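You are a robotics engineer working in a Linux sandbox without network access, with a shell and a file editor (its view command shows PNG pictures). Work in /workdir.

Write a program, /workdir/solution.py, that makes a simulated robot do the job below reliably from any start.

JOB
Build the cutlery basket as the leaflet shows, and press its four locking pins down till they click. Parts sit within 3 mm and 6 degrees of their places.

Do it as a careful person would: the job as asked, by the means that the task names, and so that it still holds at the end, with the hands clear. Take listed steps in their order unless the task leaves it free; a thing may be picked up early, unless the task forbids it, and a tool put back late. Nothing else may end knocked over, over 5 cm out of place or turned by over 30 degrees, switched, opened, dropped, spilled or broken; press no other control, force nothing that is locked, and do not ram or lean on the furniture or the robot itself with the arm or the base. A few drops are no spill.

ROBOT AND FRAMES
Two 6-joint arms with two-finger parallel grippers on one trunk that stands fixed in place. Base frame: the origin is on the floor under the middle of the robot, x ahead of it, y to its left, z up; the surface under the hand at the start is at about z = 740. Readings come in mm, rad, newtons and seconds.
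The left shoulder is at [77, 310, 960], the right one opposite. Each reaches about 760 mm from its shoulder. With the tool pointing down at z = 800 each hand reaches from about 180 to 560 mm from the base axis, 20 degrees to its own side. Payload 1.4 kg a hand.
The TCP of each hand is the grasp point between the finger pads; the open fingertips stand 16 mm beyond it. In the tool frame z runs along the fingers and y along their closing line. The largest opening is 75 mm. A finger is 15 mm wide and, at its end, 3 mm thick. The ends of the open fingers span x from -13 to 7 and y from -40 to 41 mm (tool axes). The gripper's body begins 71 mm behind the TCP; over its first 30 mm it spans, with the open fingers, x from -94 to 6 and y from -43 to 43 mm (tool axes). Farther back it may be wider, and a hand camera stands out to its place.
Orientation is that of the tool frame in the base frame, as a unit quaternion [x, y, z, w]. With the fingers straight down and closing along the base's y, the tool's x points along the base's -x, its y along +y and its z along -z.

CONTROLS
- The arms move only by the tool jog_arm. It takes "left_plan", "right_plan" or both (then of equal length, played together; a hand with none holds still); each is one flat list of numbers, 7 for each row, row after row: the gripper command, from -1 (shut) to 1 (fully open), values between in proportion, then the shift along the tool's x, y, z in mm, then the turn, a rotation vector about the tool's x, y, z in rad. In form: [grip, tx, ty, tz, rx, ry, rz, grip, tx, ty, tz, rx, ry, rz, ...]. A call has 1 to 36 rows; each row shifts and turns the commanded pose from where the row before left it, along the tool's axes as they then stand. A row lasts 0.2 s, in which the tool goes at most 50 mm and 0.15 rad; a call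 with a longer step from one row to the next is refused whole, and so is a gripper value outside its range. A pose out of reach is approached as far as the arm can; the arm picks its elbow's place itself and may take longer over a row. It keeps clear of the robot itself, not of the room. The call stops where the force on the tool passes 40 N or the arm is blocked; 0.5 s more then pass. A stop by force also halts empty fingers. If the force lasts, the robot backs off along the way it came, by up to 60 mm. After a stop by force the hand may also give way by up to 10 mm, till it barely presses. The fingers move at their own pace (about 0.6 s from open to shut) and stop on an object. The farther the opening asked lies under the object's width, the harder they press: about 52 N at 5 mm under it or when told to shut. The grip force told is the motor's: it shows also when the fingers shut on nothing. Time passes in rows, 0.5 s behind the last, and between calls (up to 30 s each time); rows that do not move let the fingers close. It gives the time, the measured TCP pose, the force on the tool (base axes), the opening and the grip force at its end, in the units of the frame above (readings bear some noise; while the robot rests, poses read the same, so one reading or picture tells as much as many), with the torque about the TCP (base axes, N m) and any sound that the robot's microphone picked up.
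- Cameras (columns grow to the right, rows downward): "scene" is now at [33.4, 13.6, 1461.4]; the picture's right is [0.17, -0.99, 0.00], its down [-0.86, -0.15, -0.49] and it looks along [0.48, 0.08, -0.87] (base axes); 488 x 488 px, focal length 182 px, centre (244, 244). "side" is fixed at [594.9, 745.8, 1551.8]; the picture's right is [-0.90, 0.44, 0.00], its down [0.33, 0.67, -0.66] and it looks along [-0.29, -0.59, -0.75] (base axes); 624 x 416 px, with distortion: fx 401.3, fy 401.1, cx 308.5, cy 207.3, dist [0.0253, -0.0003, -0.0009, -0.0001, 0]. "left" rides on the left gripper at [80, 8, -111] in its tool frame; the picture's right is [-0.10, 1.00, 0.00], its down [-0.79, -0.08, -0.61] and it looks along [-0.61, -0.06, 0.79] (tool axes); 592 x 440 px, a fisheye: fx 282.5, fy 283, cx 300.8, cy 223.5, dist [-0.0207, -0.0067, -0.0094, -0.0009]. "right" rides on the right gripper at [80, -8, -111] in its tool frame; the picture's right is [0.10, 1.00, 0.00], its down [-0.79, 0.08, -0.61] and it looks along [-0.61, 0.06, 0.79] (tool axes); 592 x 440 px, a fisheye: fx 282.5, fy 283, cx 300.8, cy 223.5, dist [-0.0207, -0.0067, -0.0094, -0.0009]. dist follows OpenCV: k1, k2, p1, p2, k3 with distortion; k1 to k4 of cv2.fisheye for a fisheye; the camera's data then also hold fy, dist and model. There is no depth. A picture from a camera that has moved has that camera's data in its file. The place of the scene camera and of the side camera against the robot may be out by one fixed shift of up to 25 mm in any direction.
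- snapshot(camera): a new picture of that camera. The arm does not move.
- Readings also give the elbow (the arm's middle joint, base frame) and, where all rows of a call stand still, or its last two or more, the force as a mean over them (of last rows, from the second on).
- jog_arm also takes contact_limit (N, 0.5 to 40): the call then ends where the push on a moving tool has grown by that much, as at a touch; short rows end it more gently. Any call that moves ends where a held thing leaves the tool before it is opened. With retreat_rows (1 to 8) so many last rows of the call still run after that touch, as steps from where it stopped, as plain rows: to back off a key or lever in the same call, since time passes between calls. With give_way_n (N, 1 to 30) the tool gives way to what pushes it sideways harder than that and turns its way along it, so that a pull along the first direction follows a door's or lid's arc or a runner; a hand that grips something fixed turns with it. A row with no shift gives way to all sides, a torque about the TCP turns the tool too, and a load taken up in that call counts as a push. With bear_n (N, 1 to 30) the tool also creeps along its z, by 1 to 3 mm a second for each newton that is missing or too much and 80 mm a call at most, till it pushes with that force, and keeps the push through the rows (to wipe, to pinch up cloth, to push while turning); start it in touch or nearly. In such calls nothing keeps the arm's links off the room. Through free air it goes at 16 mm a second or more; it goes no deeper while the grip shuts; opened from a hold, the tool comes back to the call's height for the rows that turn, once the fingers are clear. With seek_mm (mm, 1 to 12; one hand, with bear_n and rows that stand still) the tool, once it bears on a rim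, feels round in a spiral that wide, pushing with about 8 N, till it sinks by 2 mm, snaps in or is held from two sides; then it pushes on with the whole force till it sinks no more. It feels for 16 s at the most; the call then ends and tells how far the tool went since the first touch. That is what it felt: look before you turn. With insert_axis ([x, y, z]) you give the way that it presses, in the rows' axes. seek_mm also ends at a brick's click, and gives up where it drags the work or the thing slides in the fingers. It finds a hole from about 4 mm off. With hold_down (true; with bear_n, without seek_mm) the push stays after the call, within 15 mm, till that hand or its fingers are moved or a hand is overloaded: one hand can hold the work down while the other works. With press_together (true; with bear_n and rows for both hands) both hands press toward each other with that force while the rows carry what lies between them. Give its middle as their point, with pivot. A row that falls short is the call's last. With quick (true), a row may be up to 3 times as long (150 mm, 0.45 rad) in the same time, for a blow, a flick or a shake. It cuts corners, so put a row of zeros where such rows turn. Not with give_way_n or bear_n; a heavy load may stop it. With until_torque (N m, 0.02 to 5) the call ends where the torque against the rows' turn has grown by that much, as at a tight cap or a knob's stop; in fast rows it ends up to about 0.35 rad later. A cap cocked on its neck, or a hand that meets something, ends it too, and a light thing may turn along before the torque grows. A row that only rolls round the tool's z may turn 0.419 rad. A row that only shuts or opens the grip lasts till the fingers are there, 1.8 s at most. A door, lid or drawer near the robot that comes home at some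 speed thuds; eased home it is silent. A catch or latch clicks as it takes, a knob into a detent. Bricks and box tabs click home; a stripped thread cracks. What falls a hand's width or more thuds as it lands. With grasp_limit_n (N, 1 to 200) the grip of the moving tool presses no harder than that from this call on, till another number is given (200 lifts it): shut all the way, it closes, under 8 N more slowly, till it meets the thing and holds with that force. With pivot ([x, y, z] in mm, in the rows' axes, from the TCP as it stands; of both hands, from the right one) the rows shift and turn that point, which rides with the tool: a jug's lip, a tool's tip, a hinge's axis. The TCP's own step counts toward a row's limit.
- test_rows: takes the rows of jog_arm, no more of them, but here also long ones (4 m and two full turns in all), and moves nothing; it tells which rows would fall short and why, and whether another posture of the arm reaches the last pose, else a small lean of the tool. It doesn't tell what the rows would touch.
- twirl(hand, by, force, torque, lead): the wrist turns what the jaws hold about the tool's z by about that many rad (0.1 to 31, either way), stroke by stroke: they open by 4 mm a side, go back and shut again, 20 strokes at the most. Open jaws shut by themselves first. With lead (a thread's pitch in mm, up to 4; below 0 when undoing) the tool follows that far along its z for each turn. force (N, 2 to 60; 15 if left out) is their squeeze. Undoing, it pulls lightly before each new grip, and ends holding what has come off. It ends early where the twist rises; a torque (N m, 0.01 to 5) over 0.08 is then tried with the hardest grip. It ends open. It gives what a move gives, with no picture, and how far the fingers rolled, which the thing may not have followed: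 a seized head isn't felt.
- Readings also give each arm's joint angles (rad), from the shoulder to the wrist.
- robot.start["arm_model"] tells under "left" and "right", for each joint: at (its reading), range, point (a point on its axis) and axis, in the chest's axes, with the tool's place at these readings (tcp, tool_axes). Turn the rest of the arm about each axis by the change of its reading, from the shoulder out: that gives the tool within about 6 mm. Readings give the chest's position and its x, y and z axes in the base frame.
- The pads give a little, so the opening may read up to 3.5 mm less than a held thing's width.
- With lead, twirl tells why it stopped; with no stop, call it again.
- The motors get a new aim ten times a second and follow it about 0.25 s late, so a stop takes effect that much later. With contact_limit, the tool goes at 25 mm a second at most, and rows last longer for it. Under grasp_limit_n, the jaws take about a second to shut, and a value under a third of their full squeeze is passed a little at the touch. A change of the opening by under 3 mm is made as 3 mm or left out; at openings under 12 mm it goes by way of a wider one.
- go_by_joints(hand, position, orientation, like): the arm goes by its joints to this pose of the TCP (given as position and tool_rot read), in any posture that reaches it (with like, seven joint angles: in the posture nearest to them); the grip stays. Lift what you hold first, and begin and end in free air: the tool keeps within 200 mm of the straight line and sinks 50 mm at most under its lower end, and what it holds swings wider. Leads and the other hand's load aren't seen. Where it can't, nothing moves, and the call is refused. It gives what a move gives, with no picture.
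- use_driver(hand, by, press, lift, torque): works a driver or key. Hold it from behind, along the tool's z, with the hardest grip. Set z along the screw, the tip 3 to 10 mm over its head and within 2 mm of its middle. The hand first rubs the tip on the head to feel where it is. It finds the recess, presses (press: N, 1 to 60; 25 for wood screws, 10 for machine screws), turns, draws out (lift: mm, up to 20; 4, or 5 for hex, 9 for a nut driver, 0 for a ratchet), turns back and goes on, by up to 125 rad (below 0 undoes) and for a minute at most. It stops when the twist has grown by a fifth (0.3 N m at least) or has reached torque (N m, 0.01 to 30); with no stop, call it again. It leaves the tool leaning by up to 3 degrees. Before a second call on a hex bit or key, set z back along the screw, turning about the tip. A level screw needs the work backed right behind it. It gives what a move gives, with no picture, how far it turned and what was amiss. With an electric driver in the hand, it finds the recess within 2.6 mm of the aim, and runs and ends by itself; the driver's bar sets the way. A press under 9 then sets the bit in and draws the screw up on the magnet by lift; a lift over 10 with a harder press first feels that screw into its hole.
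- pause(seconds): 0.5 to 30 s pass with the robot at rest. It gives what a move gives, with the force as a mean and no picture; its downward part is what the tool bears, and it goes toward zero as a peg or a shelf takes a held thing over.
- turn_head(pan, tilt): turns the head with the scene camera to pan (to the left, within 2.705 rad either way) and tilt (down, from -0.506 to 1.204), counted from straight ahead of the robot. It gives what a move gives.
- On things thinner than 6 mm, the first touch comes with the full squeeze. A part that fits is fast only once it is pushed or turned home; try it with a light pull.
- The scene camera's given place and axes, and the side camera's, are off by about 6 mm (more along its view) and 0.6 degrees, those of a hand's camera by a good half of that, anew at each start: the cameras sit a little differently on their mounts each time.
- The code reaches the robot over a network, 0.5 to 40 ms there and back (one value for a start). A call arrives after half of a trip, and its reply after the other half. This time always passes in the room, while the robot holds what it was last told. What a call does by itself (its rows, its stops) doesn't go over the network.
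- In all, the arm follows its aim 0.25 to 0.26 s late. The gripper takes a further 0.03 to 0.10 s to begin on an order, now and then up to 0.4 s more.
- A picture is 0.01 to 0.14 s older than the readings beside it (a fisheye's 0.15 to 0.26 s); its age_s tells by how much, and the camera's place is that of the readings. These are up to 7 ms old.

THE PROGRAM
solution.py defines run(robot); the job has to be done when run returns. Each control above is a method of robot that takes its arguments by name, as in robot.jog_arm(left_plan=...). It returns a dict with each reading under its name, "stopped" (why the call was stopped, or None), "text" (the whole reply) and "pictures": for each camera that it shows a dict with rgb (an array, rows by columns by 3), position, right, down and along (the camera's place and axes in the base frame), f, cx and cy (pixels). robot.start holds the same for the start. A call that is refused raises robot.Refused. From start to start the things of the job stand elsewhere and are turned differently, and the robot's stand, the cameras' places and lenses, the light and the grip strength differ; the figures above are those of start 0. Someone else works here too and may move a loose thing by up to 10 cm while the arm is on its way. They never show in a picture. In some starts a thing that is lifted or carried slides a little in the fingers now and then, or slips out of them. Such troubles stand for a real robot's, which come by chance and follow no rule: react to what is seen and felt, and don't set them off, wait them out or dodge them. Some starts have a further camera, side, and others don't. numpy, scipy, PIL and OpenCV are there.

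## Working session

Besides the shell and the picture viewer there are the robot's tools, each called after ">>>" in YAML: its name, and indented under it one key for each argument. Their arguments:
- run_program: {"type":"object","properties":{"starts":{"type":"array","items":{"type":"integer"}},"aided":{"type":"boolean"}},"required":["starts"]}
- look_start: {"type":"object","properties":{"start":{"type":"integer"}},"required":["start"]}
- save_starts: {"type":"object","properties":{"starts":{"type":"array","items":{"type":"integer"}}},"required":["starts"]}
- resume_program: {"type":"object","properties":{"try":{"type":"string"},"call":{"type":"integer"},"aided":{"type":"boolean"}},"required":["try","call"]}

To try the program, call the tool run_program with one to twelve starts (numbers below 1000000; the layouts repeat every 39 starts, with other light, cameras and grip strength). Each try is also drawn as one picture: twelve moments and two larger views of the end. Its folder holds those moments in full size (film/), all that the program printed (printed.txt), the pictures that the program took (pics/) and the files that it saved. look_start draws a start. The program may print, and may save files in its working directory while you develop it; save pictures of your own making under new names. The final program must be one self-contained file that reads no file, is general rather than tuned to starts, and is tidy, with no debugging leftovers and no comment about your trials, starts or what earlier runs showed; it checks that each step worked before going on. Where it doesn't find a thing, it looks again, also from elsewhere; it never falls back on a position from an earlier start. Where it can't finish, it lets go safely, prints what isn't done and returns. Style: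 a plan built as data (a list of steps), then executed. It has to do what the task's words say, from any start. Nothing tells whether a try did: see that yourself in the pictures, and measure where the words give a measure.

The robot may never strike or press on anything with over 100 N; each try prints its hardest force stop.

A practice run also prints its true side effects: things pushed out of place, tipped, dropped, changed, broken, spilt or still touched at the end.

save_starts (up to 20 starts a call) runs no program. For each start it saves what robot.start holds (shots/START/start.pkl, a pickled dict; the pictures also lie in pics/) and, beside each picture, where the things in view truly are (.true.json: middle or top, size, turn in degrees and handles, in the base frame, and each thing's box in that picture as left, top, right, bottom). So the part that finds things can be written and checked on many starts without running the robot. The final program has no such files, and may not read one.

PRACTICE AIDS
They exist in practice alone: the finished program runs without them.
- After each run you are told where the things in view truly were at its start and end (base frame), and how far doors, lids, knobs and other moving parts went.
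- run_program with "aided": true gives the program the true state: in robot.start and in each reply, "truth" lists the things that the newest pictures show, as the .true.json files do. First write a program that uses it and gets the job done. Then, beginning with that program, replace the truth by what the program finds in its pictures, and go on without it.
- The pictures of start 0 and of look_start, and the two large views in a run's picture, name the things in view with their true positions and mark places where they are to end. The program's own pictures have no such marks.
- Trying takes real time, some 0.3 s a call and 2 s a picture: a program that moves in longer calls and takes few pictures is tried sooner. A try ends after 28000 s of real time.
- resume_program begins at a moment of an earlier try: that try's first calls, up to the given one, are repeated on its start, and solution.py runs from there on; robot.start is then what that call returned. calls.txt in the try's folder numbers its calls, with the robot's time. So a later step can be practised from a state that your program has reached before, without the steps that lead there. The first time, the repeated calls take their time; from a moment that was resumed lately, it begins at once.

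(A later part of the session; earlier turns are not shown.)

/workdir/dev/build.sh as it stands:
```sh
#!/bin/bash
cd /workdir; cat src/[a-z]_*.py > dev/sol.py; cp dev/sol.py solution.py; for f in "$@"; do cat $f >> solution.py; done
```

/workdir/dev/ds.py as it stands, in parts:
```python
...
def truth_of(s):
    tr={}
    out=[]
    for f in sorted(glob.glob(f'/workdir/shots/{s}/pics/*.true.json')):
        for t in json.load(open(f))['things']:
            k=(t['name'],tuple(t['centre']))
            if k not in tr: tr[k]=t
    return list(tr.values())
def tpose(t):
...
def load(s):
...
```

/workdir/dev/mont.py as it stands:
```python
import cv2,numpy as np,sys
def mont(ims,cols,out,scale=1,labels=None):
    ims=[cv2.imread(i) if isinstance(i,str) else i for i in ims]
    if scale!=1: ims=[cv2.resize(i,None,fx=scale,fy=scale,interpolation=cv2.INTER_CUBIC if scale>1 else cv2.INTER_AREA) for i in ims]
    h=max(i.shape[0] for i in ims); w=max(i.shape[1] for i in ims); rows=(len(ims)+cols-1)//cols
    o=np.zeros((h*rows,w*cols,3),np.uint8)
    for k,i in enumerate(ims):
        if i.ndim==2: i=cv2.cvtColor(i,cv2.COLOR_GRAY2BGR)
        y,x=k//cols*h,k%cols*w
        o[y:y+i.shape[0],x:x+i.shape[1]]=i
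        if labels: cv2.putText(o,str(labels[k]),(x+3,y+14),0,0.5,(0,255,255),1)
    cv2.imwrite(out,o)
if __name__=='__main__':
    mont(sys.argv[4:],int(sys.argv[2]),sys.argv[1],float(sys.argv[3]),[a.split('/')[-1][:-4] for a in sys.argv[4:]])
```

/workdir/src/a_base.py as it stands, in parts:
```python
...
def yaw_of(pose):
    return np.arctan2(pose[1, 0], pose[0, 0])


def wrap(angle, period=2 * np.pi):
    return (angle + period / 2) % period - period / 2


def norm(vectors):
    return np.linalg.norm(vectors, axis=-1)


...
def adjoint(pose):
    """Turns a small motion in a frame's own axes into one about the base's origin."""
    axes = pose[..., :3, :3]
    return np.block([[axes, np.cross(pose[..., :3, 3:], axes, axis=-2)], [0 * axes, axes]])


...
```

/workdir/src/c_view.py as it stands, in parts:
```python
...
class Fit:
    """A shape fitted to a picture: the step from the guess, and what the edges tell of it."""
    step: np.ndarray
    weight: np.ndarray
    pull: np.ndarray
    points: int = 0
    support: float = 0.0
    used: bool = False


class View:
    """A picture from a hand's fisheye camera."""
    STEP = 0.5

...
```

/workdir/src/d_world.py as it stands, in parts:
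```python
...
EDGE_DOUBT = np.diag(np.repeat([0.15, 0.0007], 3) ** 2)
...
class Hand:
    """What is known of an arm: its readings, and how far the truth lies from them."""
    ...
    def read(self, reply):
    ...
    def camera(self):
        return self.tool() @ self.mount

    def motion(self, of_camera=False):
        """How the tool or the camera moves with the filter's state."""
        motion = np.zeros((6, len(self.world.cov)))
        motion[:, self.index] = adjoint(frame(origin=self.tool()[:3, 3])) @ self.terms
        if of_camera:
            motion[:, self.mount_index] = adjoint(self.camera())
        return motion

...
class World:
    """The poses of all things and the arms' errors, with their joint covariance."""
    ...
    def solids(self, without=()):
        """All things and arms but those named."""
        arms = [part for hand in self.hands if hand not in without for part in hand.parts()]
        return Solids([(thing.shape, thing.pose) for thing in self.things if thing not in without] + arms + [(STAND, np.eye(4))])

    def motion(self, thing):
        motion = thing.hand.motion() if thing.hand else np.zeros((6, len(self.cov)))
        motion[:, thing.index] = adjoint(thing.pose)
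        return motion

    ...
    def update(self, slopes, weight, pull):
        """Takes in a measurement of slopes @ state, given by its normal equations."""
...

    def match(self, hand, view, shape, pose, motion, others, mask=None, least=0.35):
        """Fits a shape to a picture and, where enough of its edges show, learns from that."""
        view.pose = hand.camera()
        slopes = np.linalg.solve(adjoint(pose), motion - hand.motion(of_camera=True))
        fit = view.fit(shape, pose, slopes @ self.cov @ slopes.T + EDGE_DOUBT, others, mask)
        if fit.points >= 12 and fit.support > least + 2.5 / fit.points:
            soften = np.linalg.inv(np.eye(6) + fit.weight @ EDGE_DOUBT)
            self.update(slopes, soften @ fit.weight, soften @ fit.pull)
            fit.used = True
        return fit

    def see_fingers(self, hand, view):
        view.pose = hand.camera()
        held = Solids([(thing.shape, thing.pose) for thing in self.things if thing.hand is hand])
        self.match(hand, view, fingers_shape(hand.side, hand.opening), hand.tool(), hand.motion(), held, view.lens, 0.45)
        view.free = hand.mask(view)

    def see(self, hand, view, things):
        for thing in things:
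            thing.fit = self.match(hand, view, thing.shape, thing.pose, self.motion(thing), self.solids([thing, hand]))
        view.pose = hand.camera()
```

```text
truly, at the end (base frame, mm): cutlery basket middle [484.0, -115.0, 775.0], turned 157.0 degrees; long divider middle [509.0, 166.0, 782.0], turned 1.0 degrees; long divider middle [510.0, 121.0, 782.0], turned 1.0 degrees; short divider middle [506.0, 301.0, 782.0], turned 1.0 degrees; short divider middle [507.0, 256.0, 782.0], turned 1.0 degrees; short divider middle [508.0, 211.0, 782.0], turned 1.0 degrees; top rail middle [494.0, -476.0, 751.0], turned 3.0 degrees; corner post middle [418.0, -453.0, 784.0], turned -87.0 degrees; corner post middle [421.0, -308.0, 751.0], turned -3.0 degrees; corner post middle [461.0, -297.0, 775.0], turned -92.0 degrees; corner post middle [568.0, -446.0, 784.0], turned -87.0 degrees; locking pin middle [421.0, -508.0, 797.0], turned -87.0 degrees; locking pin middle [471.0, -506.0, 797.0], turned -87.0 degrees; locking pin middle [520.0, -503.0, 797.0], turned -87.0 degrees; locking pin middle [572.0, -500.0, 797.0], turned -87.0 degrees; rail tray middle [494.0, -476.0, 762.0], turned -87.0 degrees
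right (330, -350) [ 0.2 -0.3  1.9  1.4  1.7 -0.9] [ 213.8 -385.7 1137.1] 0.24 0.02 9.8
right (500, -350) [ 0.3 -0.   1.8  1.   1.9 -1.4] [ 362.1 -355.2 1127.8] 0.04 0.01 13.7
right (500, -50) [ 0.9  0.4  1.4  1.2  1.9 -1.2] [ 383.2 -107.7 1130.6] 0.02 0.01 18.0
right (350, -50) [ 1.3  0.   1.8  1.2  2.  -1.3] [ 263.2  -76.6 1144.7] 0.09 0.01 21.9
left (330, 300) [-0.3 -0.2  1.8  1.4  1.4  0.7] [ 215.1  263.  1139.5] 0.24 0.01 34.7
left (500, 300) [-0.4  0.1  1.7  1.1  1.2  1.2] [ 361.9  293.2 1127.8] 0.03 0.01 38.6
left (450, 100) [0.1 0.  1.8 1.1 1.3 1.7] [ 352.9  144.  1141.1] 0.03 0.01 42.5
right [ 365.7 -512.8] [-0.3  0.3  1.6  1.1  1.8 -0.8] [ 291.8 -484.3 1070.6] 0.13 0.01 51.7
right [ 356.3 -333. ] [ 0.3  0.2  1.8  1.2  1.8 -0.7] [ 305.5 -328.5 1080.4] 0.12 0.01 55.7
right [ 486.1 -326.2] [ 0.2  0.3  1.6  1.1  1.7 -1.4] [ 430.1 -365.3 1074.4] 0.02 0.01 59.7
right [ 521.9 -434.5] [-0.   0.5  1.3  1.2  1.7 -1.6] [ 481.6 -451.7 1079.1] 0.03 0.01 63.2
right [ 635.9 -318.4] [ 0.2  0.6  1.2  1.   1.9 -1.4] [ 523.3 -322.7 1061.7] 0.02 0.01 66.9
right [ 681.1 -416.1] [ 0.   0.8  1.   1.   1.8 -1.6] [ 567.3 -422.6 1063.5] 0.02 0.01 70.5
right [ 646.4 -518.1] [-0.1  0.9  0.9  1.1  1.9 -1.7] [ 568.  -482.1 1072.8] 0.02 0.01 73.8

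start 19: the program ran to its end; ended at 71 s after 47 calls; force stops 0; side effects: none; picture: runs/012_start19/film.png
truly, at the start (base frame, mm): cutlery basket middle [387.0, 89.0, 775.0], turned -174.0 degrees; long divider middle [328.0, 358.0, 782.0], turned 1.0 degrees; long divider middle [329.0, 313.0, 782.0], turned 1.0 degrees; short divider middle [326.0, 493.0, 782.0], turned 1.0 degrees; short divider middle [327.0, 448.0, 782.0], turned 1.0 degrees; short divider middle [328.0, 403.0, 782.0], turned 1.0 degrees; top rail middle [318.0, -266.0, 751.0], turned 2.0 degrees; corner post middle [241.0, -243.0, 784.0], turned -88.0 degrees; corner post middle [498.0, -167.0, 775.0], turned -169.0 degrees; corner post middle [512.0, -228.0, 775.0], turned 28.0 degrees; corner post middle [450.0, -78.0, 775.0], turned -134.0 degrees; locking pin middle [244.0, -295.0, 797.0], turned -87.0 degrees; locking pin middle [295.0, -296.0, 797.0], turned -88.0 degrees; locking pin middle [344.0, -294.0, 797.0], turned -88.0 degrees; locking pin middle [394.0, -290.0, 797.0], turned -87.0 degrees; divider tray middle [328.0, 403.0, 752.0], turned -89.0 degrees
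truly, at the end (base frame, mm): cutlery basket middle [387.0, 89.0, 775.0], turned -174.0 degrees; long divider middle [328.0, 358.0, 782.0], turned 1.0 degrees; long divider middle [329.0, 313.0, 782.0], turned 1.0 degrees; short divider middle [326.0, 493.0, 782.0], turned 1.0 degrees; short divider middle [327.0, 448.0, 782.0], turned 1.0 degrees; short divider middle [328.0, 403.0, 782.0], turned 1.0 degrees; top rail middle [318.0, -266.0, 751.0], turned 2.0 degrees; corner post middle [241.0, -243.0, 784.0], turned -88.0 degrees; corner post middle [498.0, -167.0, 775.0], turned -169.0 degrees; corner post middle [512.0, -228.0, 775.0], turned 28.0 degrees; corner post middle [450.0, -78.0, 775.0], turned -134.0 degrees; locking pin middle [244.0, -295.0, 797.0], turned -87.0 degrees; locking pin middle [295.0, -296.0, 797.0], turned -88.0 degrees; locking pin middle [344.0, -294.0, 797.0], turned -88.0 degrees; locking pin middle [394.0, -290.0, 797.0], turned -87.0 degrees; rail tray middle [318.0, -266.0, 762.0], turned -88.0 degrees
right (330, -350) [-0.5 -0.2  1.8  1.4  1.4  1. ] [ 251.5 -286.2 1144. ] 0.25 0.02 10.8
right (500, -350) [-0.5  0.   1.8  1.   1.3  1.6] [ 390.6 -324.5 1135.2] 0.07 0.01 14.7
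right (500, -50) [0.1 0.3 1.4 1.2 1.2 1.7] [ 433.8 -111.7 1142.9] 0.02 0.01 19.1
right (350, -50) [ 0.2 -0.2  1.9  1.1  1.2  1.3] [ 238.7 -121.4 1135. ] 0.06 0.01 23.0
left (330, 300) [-0.3 -0.2  1.8  1.4  1.4  0.7] [ 214.8  262.3 1138.9] 0.22 0.01 31.1
left (500, 300) [-0.4  0.1  1.7  1.1  1.2  1.2] [ 362.4  293.9 1128.7] 0.03 0.01 35.0
left (450, 100) [0.1 0.  1.8 1.1 1.3 1.7] [ 352.6  142.4 1142. ] 0.04 0.01 38.9
right [ 189.1 -300.5] [-0.6 -0.2  2.1  1.4  1.5  0.9] [ 214.4 -288.5 1082.9] 0.31 0.01 47.6
right [ 182.8 -120.6] [-0.  -0.2  2.3  1.3  1.2  1.5] [ 234.4 -171.4 1075.9] 0.29 0.01 51.6
right [ 312.8 -116.1] [0.2 0.1 1.9 1.1 1.4 1.3] [ 277.5 -121.  1079. ] 0.04 0.01 55.5
right [ 346.6 -225. ] [-0.2 -0.   2.   1.1  1.4  1.4] [ 319.2 -215.5 1082.1] 0.07 0.01 59.4
right [ 462.7 -110.9] [0.2 0.4 1.4 1.1 1.5 1.3] [ 377.7  -92.7 1069.5] 0.03 0.01 63.4
right [ 506.1 -209.4] [-0.   0.4  1.4  1.1  1.4  1.5] [ 455.3 -182.9 1076.1] 0.02 0.01 67.2
right [ 469.7 -310.7] [-0.3  0.4  1.5  1.2  1.4  1.3] [ 417.5 -283.2 1078.1] 0.03 0.01 70.8

start 20: the program ran to its end; ended at 77 s after 48 calls; force stops 0; side effects: none; picture: runs/012_start20/film.png
truly, at the start (base frame, mm): cutlery basket middle [404.0, -81.0, 775.0], turned -95.0 degrees; long divider middle [356.0, 222.0, 782.0], turned 4.0 degrees; long divider middle [359.0, 177.0, 782.0], turned 4.0 degrees; short divider middle [347.0, 357.0, 782.0], turned 4.0 degrees; short divider middle [350.0, 312.0, 782.0], turned 4.0 degrees; short divider middle [353.0, 267.0, 782.0], turned 4.0 degrees; top rail middle [323.0, -386.0, 751.0], turned -2.0 degrees; corner post middle [248.0, -357.0, 784.0], turned -92.0 degrees; corner post middle [298.0, -358.0, 784.0], turned -92.0 degrees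; corner post middle [537.0, -387.0, 751.0], turned 89.0 degrees; corner post middle [509.0, -291.0, 775.0], turned -166.0 degrees; locking pin middle [248.0, -413.0, 797.0], turned -92.0 degrees; locking pin middle [297.0, -414.0, 797.0], turned -92.0 degrees; locking pin middle [347.0, -415.0, 797.0], turned -92.0 degrees; locking pin middle [398.0, -415.0, 797.0], turned -92.0 degrees; rail tray middle [323.0, -386.0, 762.0], turned -92.0 degrees
truly, at the end (base frame, mm): cutlery basket middle [404.0, -81.0, 775.0], turned -95.0 degrees; long divider middle [356.0, 222.0, 782.0], turned 4.0 degrees; long divider middle [359.0, 177.0, 782.0], turned 4.0 degrees; short divider middle [347.0, 357.0, 782.0], turned 4.0 degrees; short divider middle [350.0, 312.0, 782.0], turned 4.0 degrees; short divider middle [353.0, 267.0, 782.0], turned 4.0 degrees; top rail middle [323.0, -386.0, 751.0], turned -2.0 degrees; corner post middle [248.0, -357.0, 784.0], turned -92.0 degrees; corner post middle [298.0, -358.0, 784.0], turned -92.0 degrees; corner post middle [537.0, -387.0, 751.0], turned 89.0 degrees; corner post middle [509.0, -291.0, 775.0], turned -166.0 degrees; locking pin middle [248.0, -413.0, 797.0], turned -92.0 degrees; locking pin middle [297.0, -414.0, 797.0], turned -92.0 degrees; locking pin middle [347.0, -415.0, 797.0], turned -92.0 degrees; locking pin middle [398.0, -415.0, 797.0], turned -92.0 degrees; rail tray middle [323.0, -386.0, 762.0], turned -92.0 degrees
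right (330, -350) [ 0.1 -0.2  1.8  1.4  1.7 -0.4] [ 183.4 -353.6 1128.9] 0.24 0.01 8.7
right (500, -350) [ 0.3 -0.   1.8  1.   1.9 -1.4] [ 361.8 -355.6 1127.4] 0.04 0.01 13.7
right (500, -50) [ 0.9  0.4  1.4  1.2  1.9 -1.2] [ 382.2 -107.7 1131.6] 0.02 0.01 18.0
right (350, -50) [ 1.3  0.1  1.8  1.2  2.  -1.3] [ 262.2  -77.2 1146.5] 0.09 0.02 21.9
left (330, 300) [-0.3 -0.2  1.8  1.4  1.4  0.7] [ 214.7  263.5 1138.7] 0.27 0.01 34.8
left (500, 300) [-0.4  0.1  1.7  1.1  1.2  1.2] [ 361.7  293.7 1128.1] 0.04 0.01 38.7
left (450, 100) [0.1 0.  1.8 1.1 1.3 1.7] [ 353.1  144.1 1141.7] 0.04 0.01 42.6
right [ 192.  -411.4] [-1.4 -0.2  2.2  1.3  1.4  1.2] [ 204.  -418.  1085.4] 0.32 0.01 53.2
right [ 198.3 -231.6] [-0.4 -0.4  2.3  1.4  1.4  1.2] [ 195.6 -225.6 1085.7] 0.21 0.01 58.2
right [ 328.2 -236.1] [-0.2 -0.1  2.   1.2  1.4  1.3] [ 302.3 -224.6 1079.9] 0.06 0.01 61.8
right [ 354.4 -347.1] [-0.6 -0.   2.   1.1  1.4  1.5] [ 342.2 -330.2 1081.1] 0.1 0.01 65.8
right [ 478.1 -241.3] [-0.1  0.3  1.5  1.1  1.4  1.5] [ 429.2 -213.7 1076.5] 0.02 0.01 69.7
right [ 514.6 -342.7] [-0.3  0.5  1.3  1.2  1.5  1.3] [ 451.8 -291.5 1072. ] 0.02 0.01 73.2
right [ 471.2 -441.2] [-0.6  0.4  1.5  1.1  1.4  1.5] [ 442.6 -399.6 1079.4] 0.03 0.02 77.1

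start 23: the program ran to its end; ended at 81 s after 49 calls; force stops 0; side effects: none; picture: runs/012_start23/film.png
truly, at the start (base frame, mm): cutlery basket middle [510.0, -54.0, 775.0], turned -76.0 degrees; long divider middle [562.0, 222.0, 782.0], turned 1.0 degrees; long divider middle [563.0, 177.0, 782.0], turned 1.0 degrees; short divider middle [560.0, 357.0, 782.0], turned 1.0 degrees; short divider middle [560.0, 312.0, 782.0], turned 1.0 degrees; short divider middle [561.0, 267.0, 782.0], turned 1.0 degrees; top rail middle [540.0, -401.0, 751.0], turned 3.0 degrees; corner post middle [464.0, -378.0, 784.0], turned -87.0 degrees; corner post middle [514.0, -376.0, 784.0], turned -87.0 degrees; corner post middle [664.0, -247.0, 775.0], turned 70.0 degrees; corner post middle [668.0, -373.0, 769.0], turned -86.0 degrees; locking pin middle [467.0, -434.0, 797.0], turned -87.0 degrees; locking pin middle [517.0, -431.0, 797.0], turned -87.0 degrees; locking pin middle [566.0, -429.0, 797.0], turned -87.0 degrees; locking pin middle [618.0, -424.0, 797.0], turned -87.0 degrees; divider tray middle [561.0, 267.0, 752.0], turned -89.0 degrees
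truly, at the end (base frame, mm): cutlery basket middle [510.0, -54.0, 775.0], turned -76.0 degrees; long divider middle [562.0, 222.0, 782.0], turned 1.0 degrees; long divider middle [563.0, 177.0, 782.0], turned 1.0 degrees; short divider middle [560.0, 357.0, 782.0], turned 1.0 degrees; short divider middle [560.0, 312.0, 782.0], turned 1.0 degrees; short divider middle [561.0, 267.0, 782.0], turned 1.0 degrees; top rail middle [540.0, -401.0, 751.0], turned 3.0 degrees; corner post middle [464.0, -378.0, 784.0], turned -87.0 degrees; corner post middle [514.0, -376.0, 784.0], turned -87.0 degrees; corner post middle [664.0, -247.0, 775.0], turned 70.0 degrees; corner post middle [668.0, -373.0, 769.0], turned -86.0 degrees; locking pin middle [467.0, -434.0, 797.0], turned -87.0 degrees; locking pin middle [517.0, -431.0, 797.0], turned -87.0 degrees; locking pin middle [566.0, -429.0, 797.0], turned -87.0 degrees; locking pin middle [618.0, -424.0, 797.0], turned -87.0 degrees; rail tray middle [540.0, -401.0, 762.0], turned -87.0 degrees
right (330, -350) [ 0.2 -0.3  1.9  1.4  1.7 -0.9] [ 214.8 -386.1 1138.7] 0.25 0.02 9.7
right (500, -350) [ 0.3 -0.   1.8  1.   1.9 -1.4] [ 362.5 -355.1 1127.8] 0.03 0.01 13.6
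right (500, -50) [ 0.9  0.4  1.4  1.2  1.9 -1.2] [ 382.5 -107.9 1131.5] 0.03 0.01 17.9
right (350, -50) [ 1.3  0.   1.8  1.2  2.  -1.3] [ 261.9  -76.9 1145.3] 0.08 0.01 21.8
left (330, 300) [-0.3 -0.2  1.8  1.4  1.4  0.7] [ 215.2  263.5 1138.2] 0.24 0.01 34.6
left (500, 300) [-0.4  0.1  1.7  1.1  1.2  1.2] [ 362.   293.4 1128.4] 0.03 0.01 38.5
left (450, 100) [0.1 0.  1.8 1.1 1.3 1.7] [ 354.5  144.9 1141.6] 0.04 0.01 42.4
right [ 411.7 -437.8] [-0.6  0.3  1.6  1.1  1.4  0.9] [ 348.4 -385.3 1072.5] 0.14 0.01 50.7
right [ 402.3 -258. ] [-0.2  0.2  1.7  1.2  1.4  1.3] [ 374.2 -245.8 1082.5] 0.08 0.01 54.5
right [ 532.1 -251.2] [-0.3  0.4  1.6  0.9  1.2  1.3] [ 433.3 -269.6 1067.1] 0.02 0.01 57.8
right [ 567.9 -359.5] [-0.5  0.6  1.3  1.1  1.2  1.6] [ 503.  -387.3 1075. ] 0.02 0.01 61.7
right [ 681.9 -243.4] [ 0.4  0.9  0.9  1.1  1.9 -1.8] [ 600.8 -235.6 1073.8] 0.02 0.02 73.2
right [ 727.1 -341.1] [ 0.3  0.6  1.2  0.8  2.  -1.4] [ 526.5 -311.  1090.5] 0.02 0.01 77.0
right [ 692.4 -443.1] [-0.   0.8  0.9  1.   1.8 -1.6] [ 576. -449. 1064.] 0.02 0.01 80.7

start 26: the program ran to its end; ended at 80 s after 49 calls; force stops 0; side effects: none; picture: runs/012_start26/film.png
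truly, at the start (base frame, mm): cutlery basket middle [536.0, 44.0, 775.0], turned -89.0 degrees; long divider middle [542.0, 314.0, 782.0], turned -7.0 degrees; long divider middle [537.0, 270.0, 782.0], turned -7.0 degrees; short divider middle [557.0, 449.0, 782.0], turned -7.0 degrees; short divider middle [552.0, 404.0, 782.0], turned -7.0 degrees; short divider middle [547.0, 359.0, 782.0], turned -7.0 degrees; top rail middle [535.0, -290.0, 751.0], turned 0.0 degrees; corner post middle [460.0, -263.0, 784.0], turned -90.0 degrees; corner post middle [510.0, -263.0, 784.0], turned -90.0 degrees; corner post middle [575.0, -125.0, 768.0], turned -120.0 degrees; corner post middle [525.0, -146.0, 775.0], turned 166.0 degrees; locking pin middle [461.0, -319.0, 797.0], turned -90.0 degrees; locking pin middle [510.0, -319.0, 797.0], turned -90.0 degrees; locking pin middle [560.0, -319.0, 797.0], turned -90.0 degrees; locking pin middle [611.0, -317.0, 797.0], turned -90.0 degrees; divider tray middle [547.0, 359.0, 752.0], turned -97.0 degrees
truly, at the end (base frame, mm): cutlery basket middle [536.0, 44.0, 775.0], turned -89.0 degrees; long divider middle [542.0, 314.0, 782.0], turned -7.0 degrees; long divider middle [537.0, 270.0, 782.0], turned -7.0 degrees; short divider middle [557.0, 449.0, 782.0], turned -7.0 degrees; short divider middle [552.0, 404.0, 782.0], turned -7.0 degrees; short divider middle [547.0, 359.0, 782.0], turned -7.0 degrees; top rail middle [535.0, -290.0, 751.0], turned 0.0 degrees; corner post middle [460.0, -263.0, 784.0], turned -90.0 degrees; corner post middle [510.0, -263.0, 784.0], turned -90.0 degrees; corner post middle [575.0, -125.0, 768.0], turned -120.0 degrees; corner post middle [525.0, -146.0, 775.0], turned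 166.0 degrees; locking pin middle [461.0, -319.0, 797.0], turned -90.0 degrees; locking pin middle [510.0, -319.0, 797.0], turned -90.0 degrees; locking pin middle [560.0, -319.0, 797.0], turned -90.0 degrees; locking pin middle [611.0, -317.0, 797.0], turned -90.0 degrees; rail tray middle [535.0, -290.0, 762.0], turned -90.0 degrees
right (330, -350) [ 0.1 -0.3  1.9  1.4  1.7 -0.9] [ 213.5 -385.9 1138.6] 0.25 0.02 9.7
right (500, -350) [ 0.3 -0.   1.8  1.   1.9 -1.4] [ 361.8 -354.8 1126.9] 0.03 0.01 13.6
right (500, -50) [ 0.9  0.3  1.4  1.2  1.9 -1.2] [ 382.5 -106.9 1131.1] 0.02 0.01 17.9
right (350, -50) [ 1.3  0.   1.8  1.3  2.  -1.3] [ 262.3  -77.  1146.2] 0.08 0.01 21.8
left (330, 300) [-0.3 -0.2  1.8  1.4  1.4  0.7] [ 214.9  263.1 1138.4] 0.28 0.01 34.6
left (500, 300) [-0.4  0.1  1.7  1.1  1.2  1.2] [ 361.8  294.5 1128.8] 0.03 0.01 38.5
left (450, 100) [0.1 0.  1.8 1.1 1.3 1.7] [ 352.3  143.  1140.7] 0.04 0.01 42.4
right [ 405. -320.] [-0.4  0.2  1.8  1.1  1.4  1.2] [ 356.5 -291.7 1076.4] 0.13 0.01 50.9
right [ 405. -140.] [0.1 0.3 1.6 1.1 1.4 1.2] [ 342.1 -138.3 1075.1] 0.03 0.01 54.8
right [ 535. -140.] [-0.1  0.6  1.3  1.1  1.2  1.5] [ 480.6 -192.  1073. ] 0.02 0.01 58.7
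right [ 565. -250.] [-0.2  0.5  1.4  1.   1.2  1.4] [ 466.6 -269.2 1066.8] 0.04 0.01 61.9
right [ 685. -140.] [ 0.4  0.8  0.9  1.   1.8 -1.7] [ 588.  -187.2 1065.6] 0.02 0.02 72.3
right [ 725. -240.] [ 0.2  0.8  0.9  1.   1.7 -1.9] [ 629.2 -290.3 1064.9] 0.02 0.02 75.8
right [ 685. -340.] [ 0.2  0.9  0.8  1.1  1.8 -1.4] [ 571.3 -347.5 1063.3] 0.02 0.01 79.7

start 30: the program ran to its end; ended at 74 s after 48 calls; force stops 0; side effects: none; picture: runs/012_start30/film.png
truly, at the start (base frame, mm): cutlery basket middle [530.0, 90.0, 775.0], turned -84.0 degrees; long divider middle [492.0, 379.0, 782.0], turned 5.0 degrees; long divider middle [495.0, 334.0, 782.0], turned 5.0 degrees; short divider middle [480.0, 514.0, 782.0], turned 5.0 degrees; short divider middle [484.0, 469.0, 782.0], turned 5.0 degrees; short divider middle [488.0, 424.0, 782.0], turned 5.0 degrees; top rail middle [497.0, -236.0, 751.0], turned 2.0 degrees; corner post middle [421.0, -212.0, 784.0], turned -88.0 degrees; corner post middle [426.0, -68.0, 751.0], turned -178.0 degrees; corner post middle [576.0, -73.0, 776.0], turned -99.0 degrees; corner post middle [571.0, -207.0, 784.0], turned -88.0 degrees; locking pin middle [424.0, -267.0, 797.0], turned -88.0 degrees; locking pin middle [474.0, -266.0, 797.0], turned -88.0 degrees; locking pin middle [523.0, -264.0, 797.0], turned -88.0 degrees; locking pin middle [575.0, -261.0, 797.0], turned -88.0 degrees; divider tray middle [488.0, 424.0, 752.0], turned -85.0 degrees
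truly, at the end (base frame, mm): cutlery basket middle [530.0, 90.0, 775.0], turned -84.0 degrees; long divider middle [492.0, 379.0, 782.0], turned 5.0 degrees; long divider middle [495.0, 334.0, 782.0], turned 5.0 degrees; short divider middle [480.0, 514.0, 782.0], turned 5.0 degrees; short divider middle [484.0, 469.0, 782.0], turned 5.0 degrees; short divider middle [488.0, 424.0, 782.0], turned 5.0 degrees; top rail middle [497.0, -236.0, 751.0], turned 2.0 degrees; corner post middle [421.0, -212.0, 784.0], turned -88.0 degrees; corner post middle [426.0, -68.0, 751.0], turned -178.0 degrees; corner post middle [576.0, -73.0, 776.0], turned -99.0 degrees; corner post middle [571.0, -207.0, 784.0], turned -88.0 degrees; locking pin middle [424.0, -267.0, 797.0], turned -88.0 degrees; locking pin middle [474.0, -266.0, 797.0], turned -88.0 degrees; locking pin middle [523.0, -264.0, 797.0], turned -88.0 degrees; locking pin middle [575.0, -261.0, 797.0], turned -88.0 degrees; rail tray middle [497.0, -236.0, 762.0], turned -88.0 degrees
right (330, -350) [ 0.2 -0.3  1.9  1.4  1.7 -0.9] [ 214.4 -386.2 1138.9] 0.24 0.01 9.8
right (500, -350) [ 0.3 -0.   1.8  1.   1.9 -1.4] [ 362.3 -357.2 1126.7] 0.03 0.01 13.8
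right (500, -50) [ 0.9  0.4  1.4  1.2  1.9 -1.2] [ 381.7 -106.8 1131.1] 0.03 0.02 18.2
right (350, -50) [ 1.3  0.1  1.8  1.2  2.  -1.3] [ 262.3  -77.7 1144.8] 0.07 0.01 22.2
left (330, 300) [-0.3 -0.2  1.8  1.4  1.4  0.7] [ 214.3  264.2 1138.5] 0.26 0.01 35.2
left (500, 300) [-0.4  0.1  1.7  1.1  1.2  1.2] [ 361.6  294.  1128. ] 0.04 0.01 39.3
left (450, 100) [0.1 0.  1.8 1.1 1.3 1.7] [ 352.6  145.6 1142.9] 0.04 0.01 43.3
right [ 368.1 -270.5] [-0.3  0.2  1.7  1.2  1.4  0.8] [ 306.1 -268.4 1073.6] 0.11 0.01 51.3
right [361.8 -90.6] [0.3 0.3 1.6 1.2 1.4 1.3] [ 325.6  -93.7 1080.6] 0.05 0.01 55.3
right [491.8 -86.1] [0.1 0.5 1.5 1.  1.2 1.2] [ 402.8 -146.6 1062.6] 0.02 0.01 58.9
right [ 525.6 -195. ] [0.  0.5 1.3 1.2 1.4 1.6] [ 477.  -169.6 1077.2] 0.02 0.01 62.9
right [641.7 -80.9] [0.1 0.8 1.  1.  1.3 1.8] [ 542.2  -95.9 1067.6] 0.02 0.01 66.5
right [ 685.1 -179.4] [0.1 0.7 0.8 1.2 1.5 1.7] [ 535.5 -141.9 1115.4] 0.02 0.01 70.0
right [ 648.7 -280.7] [-0.3  1.   0.6  1.3  1.2  1.3] [ 550.1 -299.1 1067.4] 0.02 0.02 73.8

start 32: the program ran to its end; ended at 71 s after 47 calls; force stops 0; side effects: none; picture: runs/012_start32/film.png
truly, at the start (base frame, mm): cutlery basket middle [388.0, 33.0, 775.0], turned 92.0 degrees; long divider middle [446.0, 313.0, 782.0], turned 6.0 degrees; long divider middle [450.0, 268.0, 782.0], turned 6.0 degrees; short divider middle [433.0, 447.0, 782.0], turned 6.0 degrees; short divider middle [437.0, 402.0, 782.0], turned 6.0 degrees; short divider middle [442.0, 357.0, 782.0], turned 6.0 degrees; top rail middle [426.0, -294.0, 751.0], turned 5.0 degrees; corner post middle [349.0, -274.0, 784.0], turned -85.0 degrees; corner post middle [327.0, -153.0, 775.0], turned -134.0 degrees; corner post middle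 [626.0, -217.0, 758.0], turned 55.0 degrees; corner post middle [629.0, -265.0, 758.0], turned 58.0 degrees; locking pin middle [355.0, -329.0, 797.0], turned -85.0 degrees; locking pin middle [404.0, -325.0, 797.0], turned -85.0 degrees; locking pin middle [453.0, -321.0, 797.0], turned -85.0 degrees; locking pin middle [505.0, -315.0, 797.0], turned -85.0 degrees; rail tray middle [426.0, -294.0, 762.0], turned -85.0 degrees
truly, at the end (base frame, mm): cutlery basket middle [388.0, 33.0, 775.0], turned 92.0 degrees; long divider middle [446.0, 313.0, 782.0], turned 6.0 degrees; long divider middle [450.0, 268.0, 782.0], turned 6.0 degrees; short divider middle [433.0, 447.0, 782.0], turned 6.0 degrees; short divider middle [437.0, 402.0, 782.0], turned 6.0 degrees; short divider middle [442.0, 357.0, 782.0], turned 6.0 degrees; top rail middle [426.0, -294.0, 751.0], turned 5.0 degrees; corner post middle [349.0, -274.0, 784.0], turned -85.0 degrees; corner post middle [327.0, -153.0, 775.0], turned -134.0 degrees; corner post middle [626.0, -217.0, 758.0], turned 55.0 degrees; corner post middle [629.0, -265.0, 758.0], turned 58.0 degrees; locking pin middle [355.0, -329.0, 797.0], turned -85.0 degrees; locking pin middle [404.0, -325.0, 797.0], turned -85.0 degrees; locking pin middle [453.0, -321.0, 797.0], turned -85.0 degrees; locking pin middle [505.0, -315.0, 797.0], turned -85.0 degrees; rail tray middle [426.0, -294.0, 762.0], turned -85.0 degrees
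right (330, -350) [-0.5 -0.2  1.8  1.4  1.4  1. ] [ 249.2 -285.7 1145. ] 0.26 0.01 11.8
right (500, -350) [-0.5  0.   1.8  1.   1.3  1.6] [ 389.1 -323.7 1136.7] 0.03 0.01 15.8
right (500, -50) [0.1 0.4 1.4 1.2 1.2 1.7] [ 433.4 -111.  1143.5] 0.03 0.01 20.1
right (350, -50) [ 0.2 -0.2  1.9  1.1  1.2  1.3] [ 238.9 -121.  1134.7] 0.05 0.01 24.1
left (330, 300) [-0.3 -0.2  1.8  1.4  1.4  0.7] [ 216.1  263.9 1139. ] 0.25 0.01 32.3
left (500, 300) [-0.4  0.1  1.7  1.1  1.2  1.2] [ 362.2  293.5 1128.2] 0.03 0.01 36.2
left (450, 100) [0.1 0.  1.8 1.1 1.3 1.7] [ 353.9  144.6 1142.4] 0.04 0.02 40.2
right [ 299.1 -335.2] [-0.5  0.1  1.9  1.2  1.4  0.5] [ 236.1 -333.9 1076.3] 0.15 0.01 48.0
right [ 283.4 -155.9] [ 0.1 -0.   2.   1.2  1.4  1.2] [ 247.3 -159.8 1084.6] 0.12 0.01 52.1
right [ 412.9 -144.6] [0.1 0.3 1.6 1.1 1.4 1.2] [ 351.5 -143.2 1076.1] 0.03 0.01 55.6
right [ 452.4 -251.5] [-0.2  0.3  1.7  1.1  1.4  1.4] [ 402.9 -225.  1078.3] 0.02 0.01 59.6
right [ 562.4 -131.5] [-0.   0.7  1.2  1.1  1.2  1.6] [ 506.4 -181.7 1074.6] 0.02 0.01 63.3
right [ 610.9 -227.6] [-0.2  0.7  1.2  1.   1.2  1.4] [ 514.6 -245.5 1066.1] 0.02 0.01 66.7
right [ 579.8 -330.7] [-0.4  0.6  1.3  1.   1.2  1.7] [ 515.2 -358.9 1071.9] 0.02 0.01 70.6

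start 36: the program ran to its end; ended at 71 s after 47 calls; force stops 0; side effects: none; picture: runs/012_start36/film.png
truly, at the start (base frame, mm): cutlery basket middle [361.0, -1.0, 775.0], turned -16.0 degrees; long divider middle [393.0, 250.0, 782.0], turned -1.0 degrees; long divider middle [392.0, 205.0, 782.0], turned -1.0 degrees; short divider middle [395.0, 385.0, 782.0], turned -1.0 degrees; short divider middle [394.0, 340.0, 782.0], turned -1.0 degrees; short divider middle [393.0, 295.0, 782.0], turned -1.0 degrees; top rail middle [367.0, -335.0, 751.0], turned 2.0 degrees; corner post middle [291.0, -310.0, 784.0], turned -88.0 degrees; corner post middle [314.0, -166.0, 751.0], turned -178.0 degrees; corner post middle [406.0, -170.0, 751.0], turned 48.0 degrees; corner post middle [384.0, -255.0, 765.0], turned -50.0 degrees; locking pin middle [293.0, -366.0, 797.0], turned -88.0 degrees; locking pin middle [343.0, -364.0, 797.0], turned -88.0 degrees; locking pin middle [393.0, -363.0, 797.0], turned -88.0 degrees; locking pin middle [444.0, -359.0, 797.0], turned -88.0 degrees; rail tray middle [367.0, -335.0, 762.0], turned -88.0 degrees
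truly, at the end (base frame, mm): cutlery basket middle [361.0, -1.0, 775.0], turned -16.0 degrees; long divider middle [393.0, 250.0, 782.0], turned -1.0 degrees; long divider middle [392.0, 205.0, 782.0], turned -1.0 degrees; short divider middle [395.0, 385.0, 782.0], turned -1.0 degrees; short divider middle [394.0, 340.0, 782.0], turned -1.0 degrees; short divider middle [393.0, 295.0, 782.0], turned -1.0 degrees; top rail middle [367.0, -335.0, 751.0], turned 2.0 degrees; corner post middle [291.0, -310.0, 784.0], turned -88.0 degrees; corner post middle [314.0, -166.0, 751.0], turned -178.0 degrees; corner post middle [406.0, -170.0, 751.0], turned 48.0 degrees; corner post middle [384.0, -255.0, 765.0], turned -50.0 degrees; locking pin middle [293.0, -366.0, 797.0], turned -88.0 degrees; locking pin middle [343.0, -364.0, 797.0], turned -88.0 degrees; locking pin middle [393.0, -363.0, 797.0], turned -88.0 degrees; locking pin middle [444.0, -359.0, 797.0], turned -88.0 degrees; rail tray middle [367.0, -335.0, 762.0], turned -88.0 degrees
right (330, -350) [-0.5 -0.2  1.8  1.4  1.4  1. ] [ 251.1 -285.7 1144.2] 0.26 0.01 10.8
right (500, -350) [-0.5  0.   1.8  1.   1.3  1.6] [ 390.1 -324.2 1136. ] 0.03 0.01 14.8
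right (500, -50) [0.1 0.4 1.4 1.2 1.2 1.7] [ 434.4 -112.7 1142.2] 0.02 0.01 19.1
right (350, -50) [ 0.2 -0.2  1.9  1.1  1.2  1.3] [ 239.8 -121.5 1133.9] 0.06 0.01 23.1
left (330, 300) [-0.3 -0.2  1.8  1.4  1.4  0.7] [ 213.4  263.  1138.2] 0.24 0.01 31.4
left (500, 300) [-0.4  0.1  1.7  1.1  1.2  1.2] [ 361.2  294.  1129. ] 0.03 0.01 35.3
left (450, 100) [0.1 0.  1.8 1.1 1.3 1.7] [ 353.2  144.  1142.2] 0.03 0.01 39.3
right [ 238.1 -369.5] [-0.9 -0.1  2.   1.3  1.4  0.7] [ 209.9 -358.1 1082.9] 0.17 0.01 47.9
right [ 231.8 -189.6] [-0.  -0.2  2.2  1.2  1.4  1. ] [ 195.1 -193.9 1082.9] 0.15 0.02 52.0
right [ 361.8 -185.1] [0.  0.1 1.8 1.1 1.4 1.1] [ 300.  -183.  1075.4] 0.07 0.01 55.6
right [ 395.6 -294. ] [-0.3  0.1  1.8  1.1  1.4  1.3] [ 345.6 -267.2 1077.9] 0.07 0.01 59.6
right [ 511.7 -179.9] [0.  0.5 1.4 1.1 1.4 1.6] [ 461.6 -151.2 1075.8] 0.02 0.02 63.5
right [ 555.1 -278.4] [-0.1  0.6  1.2  1.2  1.5  1.5] [ 491.9 -227.8 1072.2] 0.02 0.01 67.1
right [ 518.7 -379.7] [-0.4  0.4  1.4  1.1  1.4  1.7] [ 490.6 -338.3 1079.3] 0.03 0.02 71.0

start 37: the program ran to its end; ended at 74 s after 48 calls; force stops 0; side effects: none; picture: runs/012_start37/film.png
truly, at the start (base frame, mm): cutlery basket middle [498.0, -62.0, 775.0], turned -82.0 degrees; long divider middle [484.0, 214.0, 782.0], turned -6.0 degrees; long divider middle [480.0, 169.0, 782.0], turned -6.0 degrees; short divider middle [498.0, 348.0, 782.0], turned -6.0 degrees; short divider middle [493.0, 303.0, 782.0], turned -6.0 degrees; short divider middle [489.0, 259.0, 782.0], turned -6.0 degrees; top rail middle [485.0, -390.0, 751.0], turned 0.0 degrees; corner post middle [410.0, -363.0, 784.0], turned -90.0 degrees; corner post middle [393.0, -330.0, 759.0], turned 87.0 degrees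; corner post middle [660.0, -248.0, 775.0], turned -148.0 degrees; corner post middle [556.0, -233.0, 751.0], turned -61.0 degrees; locking pin middle [410.0, -419.0, 797.0], turned -90.0 degrees; locking pin middle [460.0, -419.0, 797.0], turned -90.0 degrees; locking pin middle [510.0, -419.0, 797.0], turned -90.0 degrees; locking pin middle [561.0, -417.0, 797.0], turned -90.0 degrees; divider tray middle [489.0, 259.0, 752.0], turned -96.0 degrees
truly, at the end (base frame, mm): cutlery basket middle [498.0, -62.0, 775.0], turned -82.0 degrees; long divider middle [484.0, 214.0, 782.0], turned -6.0 degrees; long divider middle [480.0, 169.0, 782.0], turned -6.0 degrees; short divider middle [498.0, 348.0, 782.0], turned -6.0 degrees; short divider middle [493.0, 303.0, 782.0], turned -6.0 degrees; short divider middle [489.0, 259.0, 782.0], turned -6.0 degrees; top rail middle [485.0, -390.0, 751.0], turned 0.0 degrees; corner post middle [410.0, -363.0, 784.0], turned -90.0 degrees; corner post middle [393.0, -330.0, 759.0], turned 87.0 degrees; corner post middle [660.0, -248.0, 775.0], turned -148.0 degrees; corner post middle [556.0, -233.0, 751.0], turned -61.0 degrees; locking pin middle [410.0, -419.0, 797.0], turned -90.0 degrees; locking pin middle [460.0, -419.0, 797.0], turned -90.0 degrees; locking pin middle [510.0, -419.0, 797.0], turned -90.0 degrees; locking pin middle [561.0, -417.0, 797.0], turned -90.0 degrees; rail tray middle [485.0, -390.0, 762.0], turned -90.0 degrees
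right (330, -350) [ 0.2 -0.3  1.9  1.4  1.7 -0.9] [ 215.2 -385.3 1139. ] 0.24 0.02 9.8
right (500, -350) [ 0.3 -0.   1.8  1.   1.9 -1.4] [ 362.1 -355.8 1127.9] 0.03 0.01 13.7
right (500, -50) [ 0.9  0.4  1.4  1.2  1.9 -1.2] [ 383.  -107.4 1131.6] 0.02 0.02 18.0
right (350, -50) [ 1.3  0.   1.8  1.2  2.  -1.3] [ 262.2  -76.5 1145.8] 0.07 0.01 22.0
left (330, 300) [-0.3 -0.2  1.8  1.4  1.4  0.7] [ 214.3  263.3 1138.6] 0.25 0.01 34.8
left (500, 300) [-0.4  0.1  1.7  1.1  1.2  1.2] [ 362.1  294.3 1128.3] 0.03 0.01 38.7
left (450, 100) [0.1 0.  1.8 1.1 1.3 1.7] [ 353.4  143.9 1142.3] 0.03 0.01 42.6
right [ 355. -420.] [-0.7  0.2  1.7  1.2  1.4  0.8] [ 306.4 -391.9 1076.5] 0.14 0.01 51.2
right [ 355. -240.] [-0.2  0.1  1.8  1.2  1.4  0.9] [ 291.7 -237.5 1078.9] 0.08 0.01 55.2
right [ 485. -240.] [-0.1  0.4  1.5  1.1  1.4  1.5] [ 435.2 -211.3 1076.3] 0.02 0.01 59.1
right [ 515. -350.] [-0.3  0.5  1.3  1.2  1.4  1.3] [ 452.6 -299.5 1072. ] 0.02 0.01 62.6
right [ 635. -240.] [-0.2  0.8  0.9  1.1  1.2  1.4] [ 538.4 -254.7 1068.3] 0.02 0.01 66.3
right [ 675. -340.] [-0.3  0.7  1.1  1.   1.3  1.8] [ 584.6 -320.8 1065.3] 0.02 0.01 70.3
right [ 635. -440.] [-0.5  0.8  1.   1.1  1.3  1.6] [ 544.3 -420.5 1070. ] 0.02 0.01 73.8
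```

```bash
cd /workdir; python3 - <<'E'
p='src/d_world.py'; s=open(p).read()
a=s.index("    def match(self"); b=s.index("    def see_fingers(")
s=s[:a]+'''    def match(self, hand, view, shape, pose, motion, others, mask=None, least=0.35):
        """Fits a shape to a picture and, where enough of its edges show, learns from that."""
        view.pose = hand.camera()
        slopes = np.linalg.solve(adjoint(pose), motion - hand.motion(of_camera=True))
        fit = view.fit(shape, pose, slopes @ self.cov @ slopes.T + EDGE_DOUBT, others, mask)
        if fit.points >= 12 and fit.support > least + 2.5 / fit.points:
            soften = np.linalg.inv(np.eye(6) + fit.weight @ EDGE_DOUBT * (1 + fit.leap ** 2))
            self.update(slopes, soften @ fit.weight, soften @ fit.pull)
            fit.used = True
        return fit

'''+s[b:]
s=s.replace('''            thing.fit = self.match(hand, view, thing.shape, thing.pose, self.motion(thing), self.solids([thing, hand]))
''','''            for _ in range(3):
                thing.fit = self.match(hand, view, thing.shape, thing.pose, self.motion(thing), self.solids([thing, hand]))
                if not thing.fit.used or thing.fit.leap < 3:
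                    break
''')
open(p,'w').write(s)
p='src/c_view.py'; s=open(p).read()
s=s.replace('''    used: bool = False
''','''    used: bool = False

    @property
    def leap(self):
        return norm(self.step[:3]) / 2 + 100 * norm(self.step[3:5])
''')
open(p,'w').write(s)
E
dev/build.sh; cd dev; cat >> ds.py <<'E'
S2=[7,9,14,16,19,20,23,26,30,32,36,37]
def load2(s):
    L,st=pickle.load(open(f'/workdir/runs/012_start{s}/log.pkl','rb')); w=World()
    return L,w,{k:Hand(k,w,st) for k in ('right','left')}
E
cat > t11.py <<'E'
from ds import *
for s in S2:
    L,w,H=load2(s); tr={tpose(t)[0]:tpose(t)[1] for t in truth_of(s)}; o=[]
    d=sorted([t for t in truth_of(s) if t['name']=='short divider'],key=lambda t:t['centre'][1])[0]; tr['divider tray']=tpose(d)[1]
    for i,(side,r,p,_) in enumerate(L[:7]):
        h=H[side]; h.read(r); v=View(p); w.see_fingers(h,v); v.pose=h.camera(); t0=time.time()
        for k,f in (('basket',find_basket),('rail',find_rail),('divider tray',find_divider_tray)):
            sc,P=f([v])[0]; e=norm(P[:2,3]-tr[k][:2,3])
            if sc>.3: o.append(f"{i}{k[0]}:{sc:.2f}/{e:.0f}/{np.degrees(wrap(yaw_of(P)-yaw_of(tr[k]),np.pi)):.0f}")
    print(s,round(time.time()-t0,1),*o)
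E
python3 t11.py
```

```text
7 0.8 0r:0.38/12/-2 1r:0.43/6/-2 2b:0.60/6/-2 3b:0.51/15/-2 3d:0.36/25/-3 4b:0.45/2/-2 4d:0.66/3/-1 5d:0.66/11/-1 6b:0.57/4/-2 6d:0.35/28/-1
9 0.7 2b:0.53/29/-3 3d:0.43/53/-3 4d:0.52/27/-3 5d:0.62/14/-3 6b:0.39/21/0 6d:0.67/18/-3
14 0.8 0r:0.35/30/-2 1r:0.60/18/0 2b:0.55/30/-3 3b:0.44/35/0 3d:0.36/56/-2 4d:0.58/23/-2 5b:0.39/512/9 5d:0.38/20/-2 6b:0.32/475/3 6d:0.71/16/0
16 0.7 0r:0.42/4/-3 1r:0.37/12/-3 2b:0.54/28/-4 3b:0.40/31/-4 3d:0.43/25/-3 4d:0.56/23/-3 6b:0.30/464/26 6d:0.66/21/-3
19 0.7 0r:0.38/23/2 1r:0.59/14/2 2b:0.33/15/0 2r:0.37/10/2 3b:0.46/15/0 3r:0.43/10/2 4b:0.40/9/-3 4d:0.74/1/-1 5b:0.36/445/15 5d:0.67/4/-1 6b:0.64/5/-3
20 0.8 0b:0.32/21/5 0r:0.51/19/4 1r:0.59/11/4 2b:0.55/21/2 3b:0.60/32/2 3d:0.33/30/6 4b:0.39/417/-82 4d:0.61/8/-6 5b:0.42/439/-88 5d:0.51/15/-6 6b:0.34/435/-76 6d:0.66/11/-4
23 0.8 0r:0.39/12/-1 1r:0.40/9/-1 2b:0.59/6/-2 2d:0.33/20/3 3b:0.37/8/-2 3d:0.39/21/-1 4d:0.63/9/-1 5d:0.61/1/-1 6b:0.35/3/1 6d:0.66/3/-1
26 0.7 1r:0.33/11/2 2b:0.62/11/2 3b:0.48/11/2 3d:0.39/47/5 4b:0.40/45/86 4d:0.63/11/-1 5d:0.65/9/-1 6b:0.46/17/-1 6d:0.39/17/-1
30 0.8 0r:0.41/12/4 1r:0.45/15/4 2b:0.41/46/-87 2r:0.31/30/4 3b:0.37/78/3 4b:0.47/23/0 4d:0.55/31/-1 5d:0.71/20/1 6b:0.61/19/0 6d:0.31/79/-5
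32 0.8 0r:0.39/28/1 1r:0.50/26/1 2b:0.40/22/1 2r:0.31/30/-1 3b:0.42/57/-89 4b:0.30/70/85 4d:0.56/10/-4 5b:0.37/509/-77 5d:0.56/19/-2 6b:0.52/3/-2 6d:0.46/2/-2
36 0.7 0r:0.55/11/0 1r:0.54/11/0 2b:0.49/7/-2 3b:0.54/10/-2 4d:0.61/23/-1 5b:0.43/511/25 5d:0.66/9/1 6b:0.40/8/-2 6d:0.65/10/1
37 0.8 1b:0.31/38/-89 1r:0.31/11/2 2b:0.61/14/1 3b:0.38/21/1 3d:0.44/51/0 4d:0.58/11/-2 5d:0.62/14/-4 6b:0.33/28/88 6d:0.69/20/-2
```

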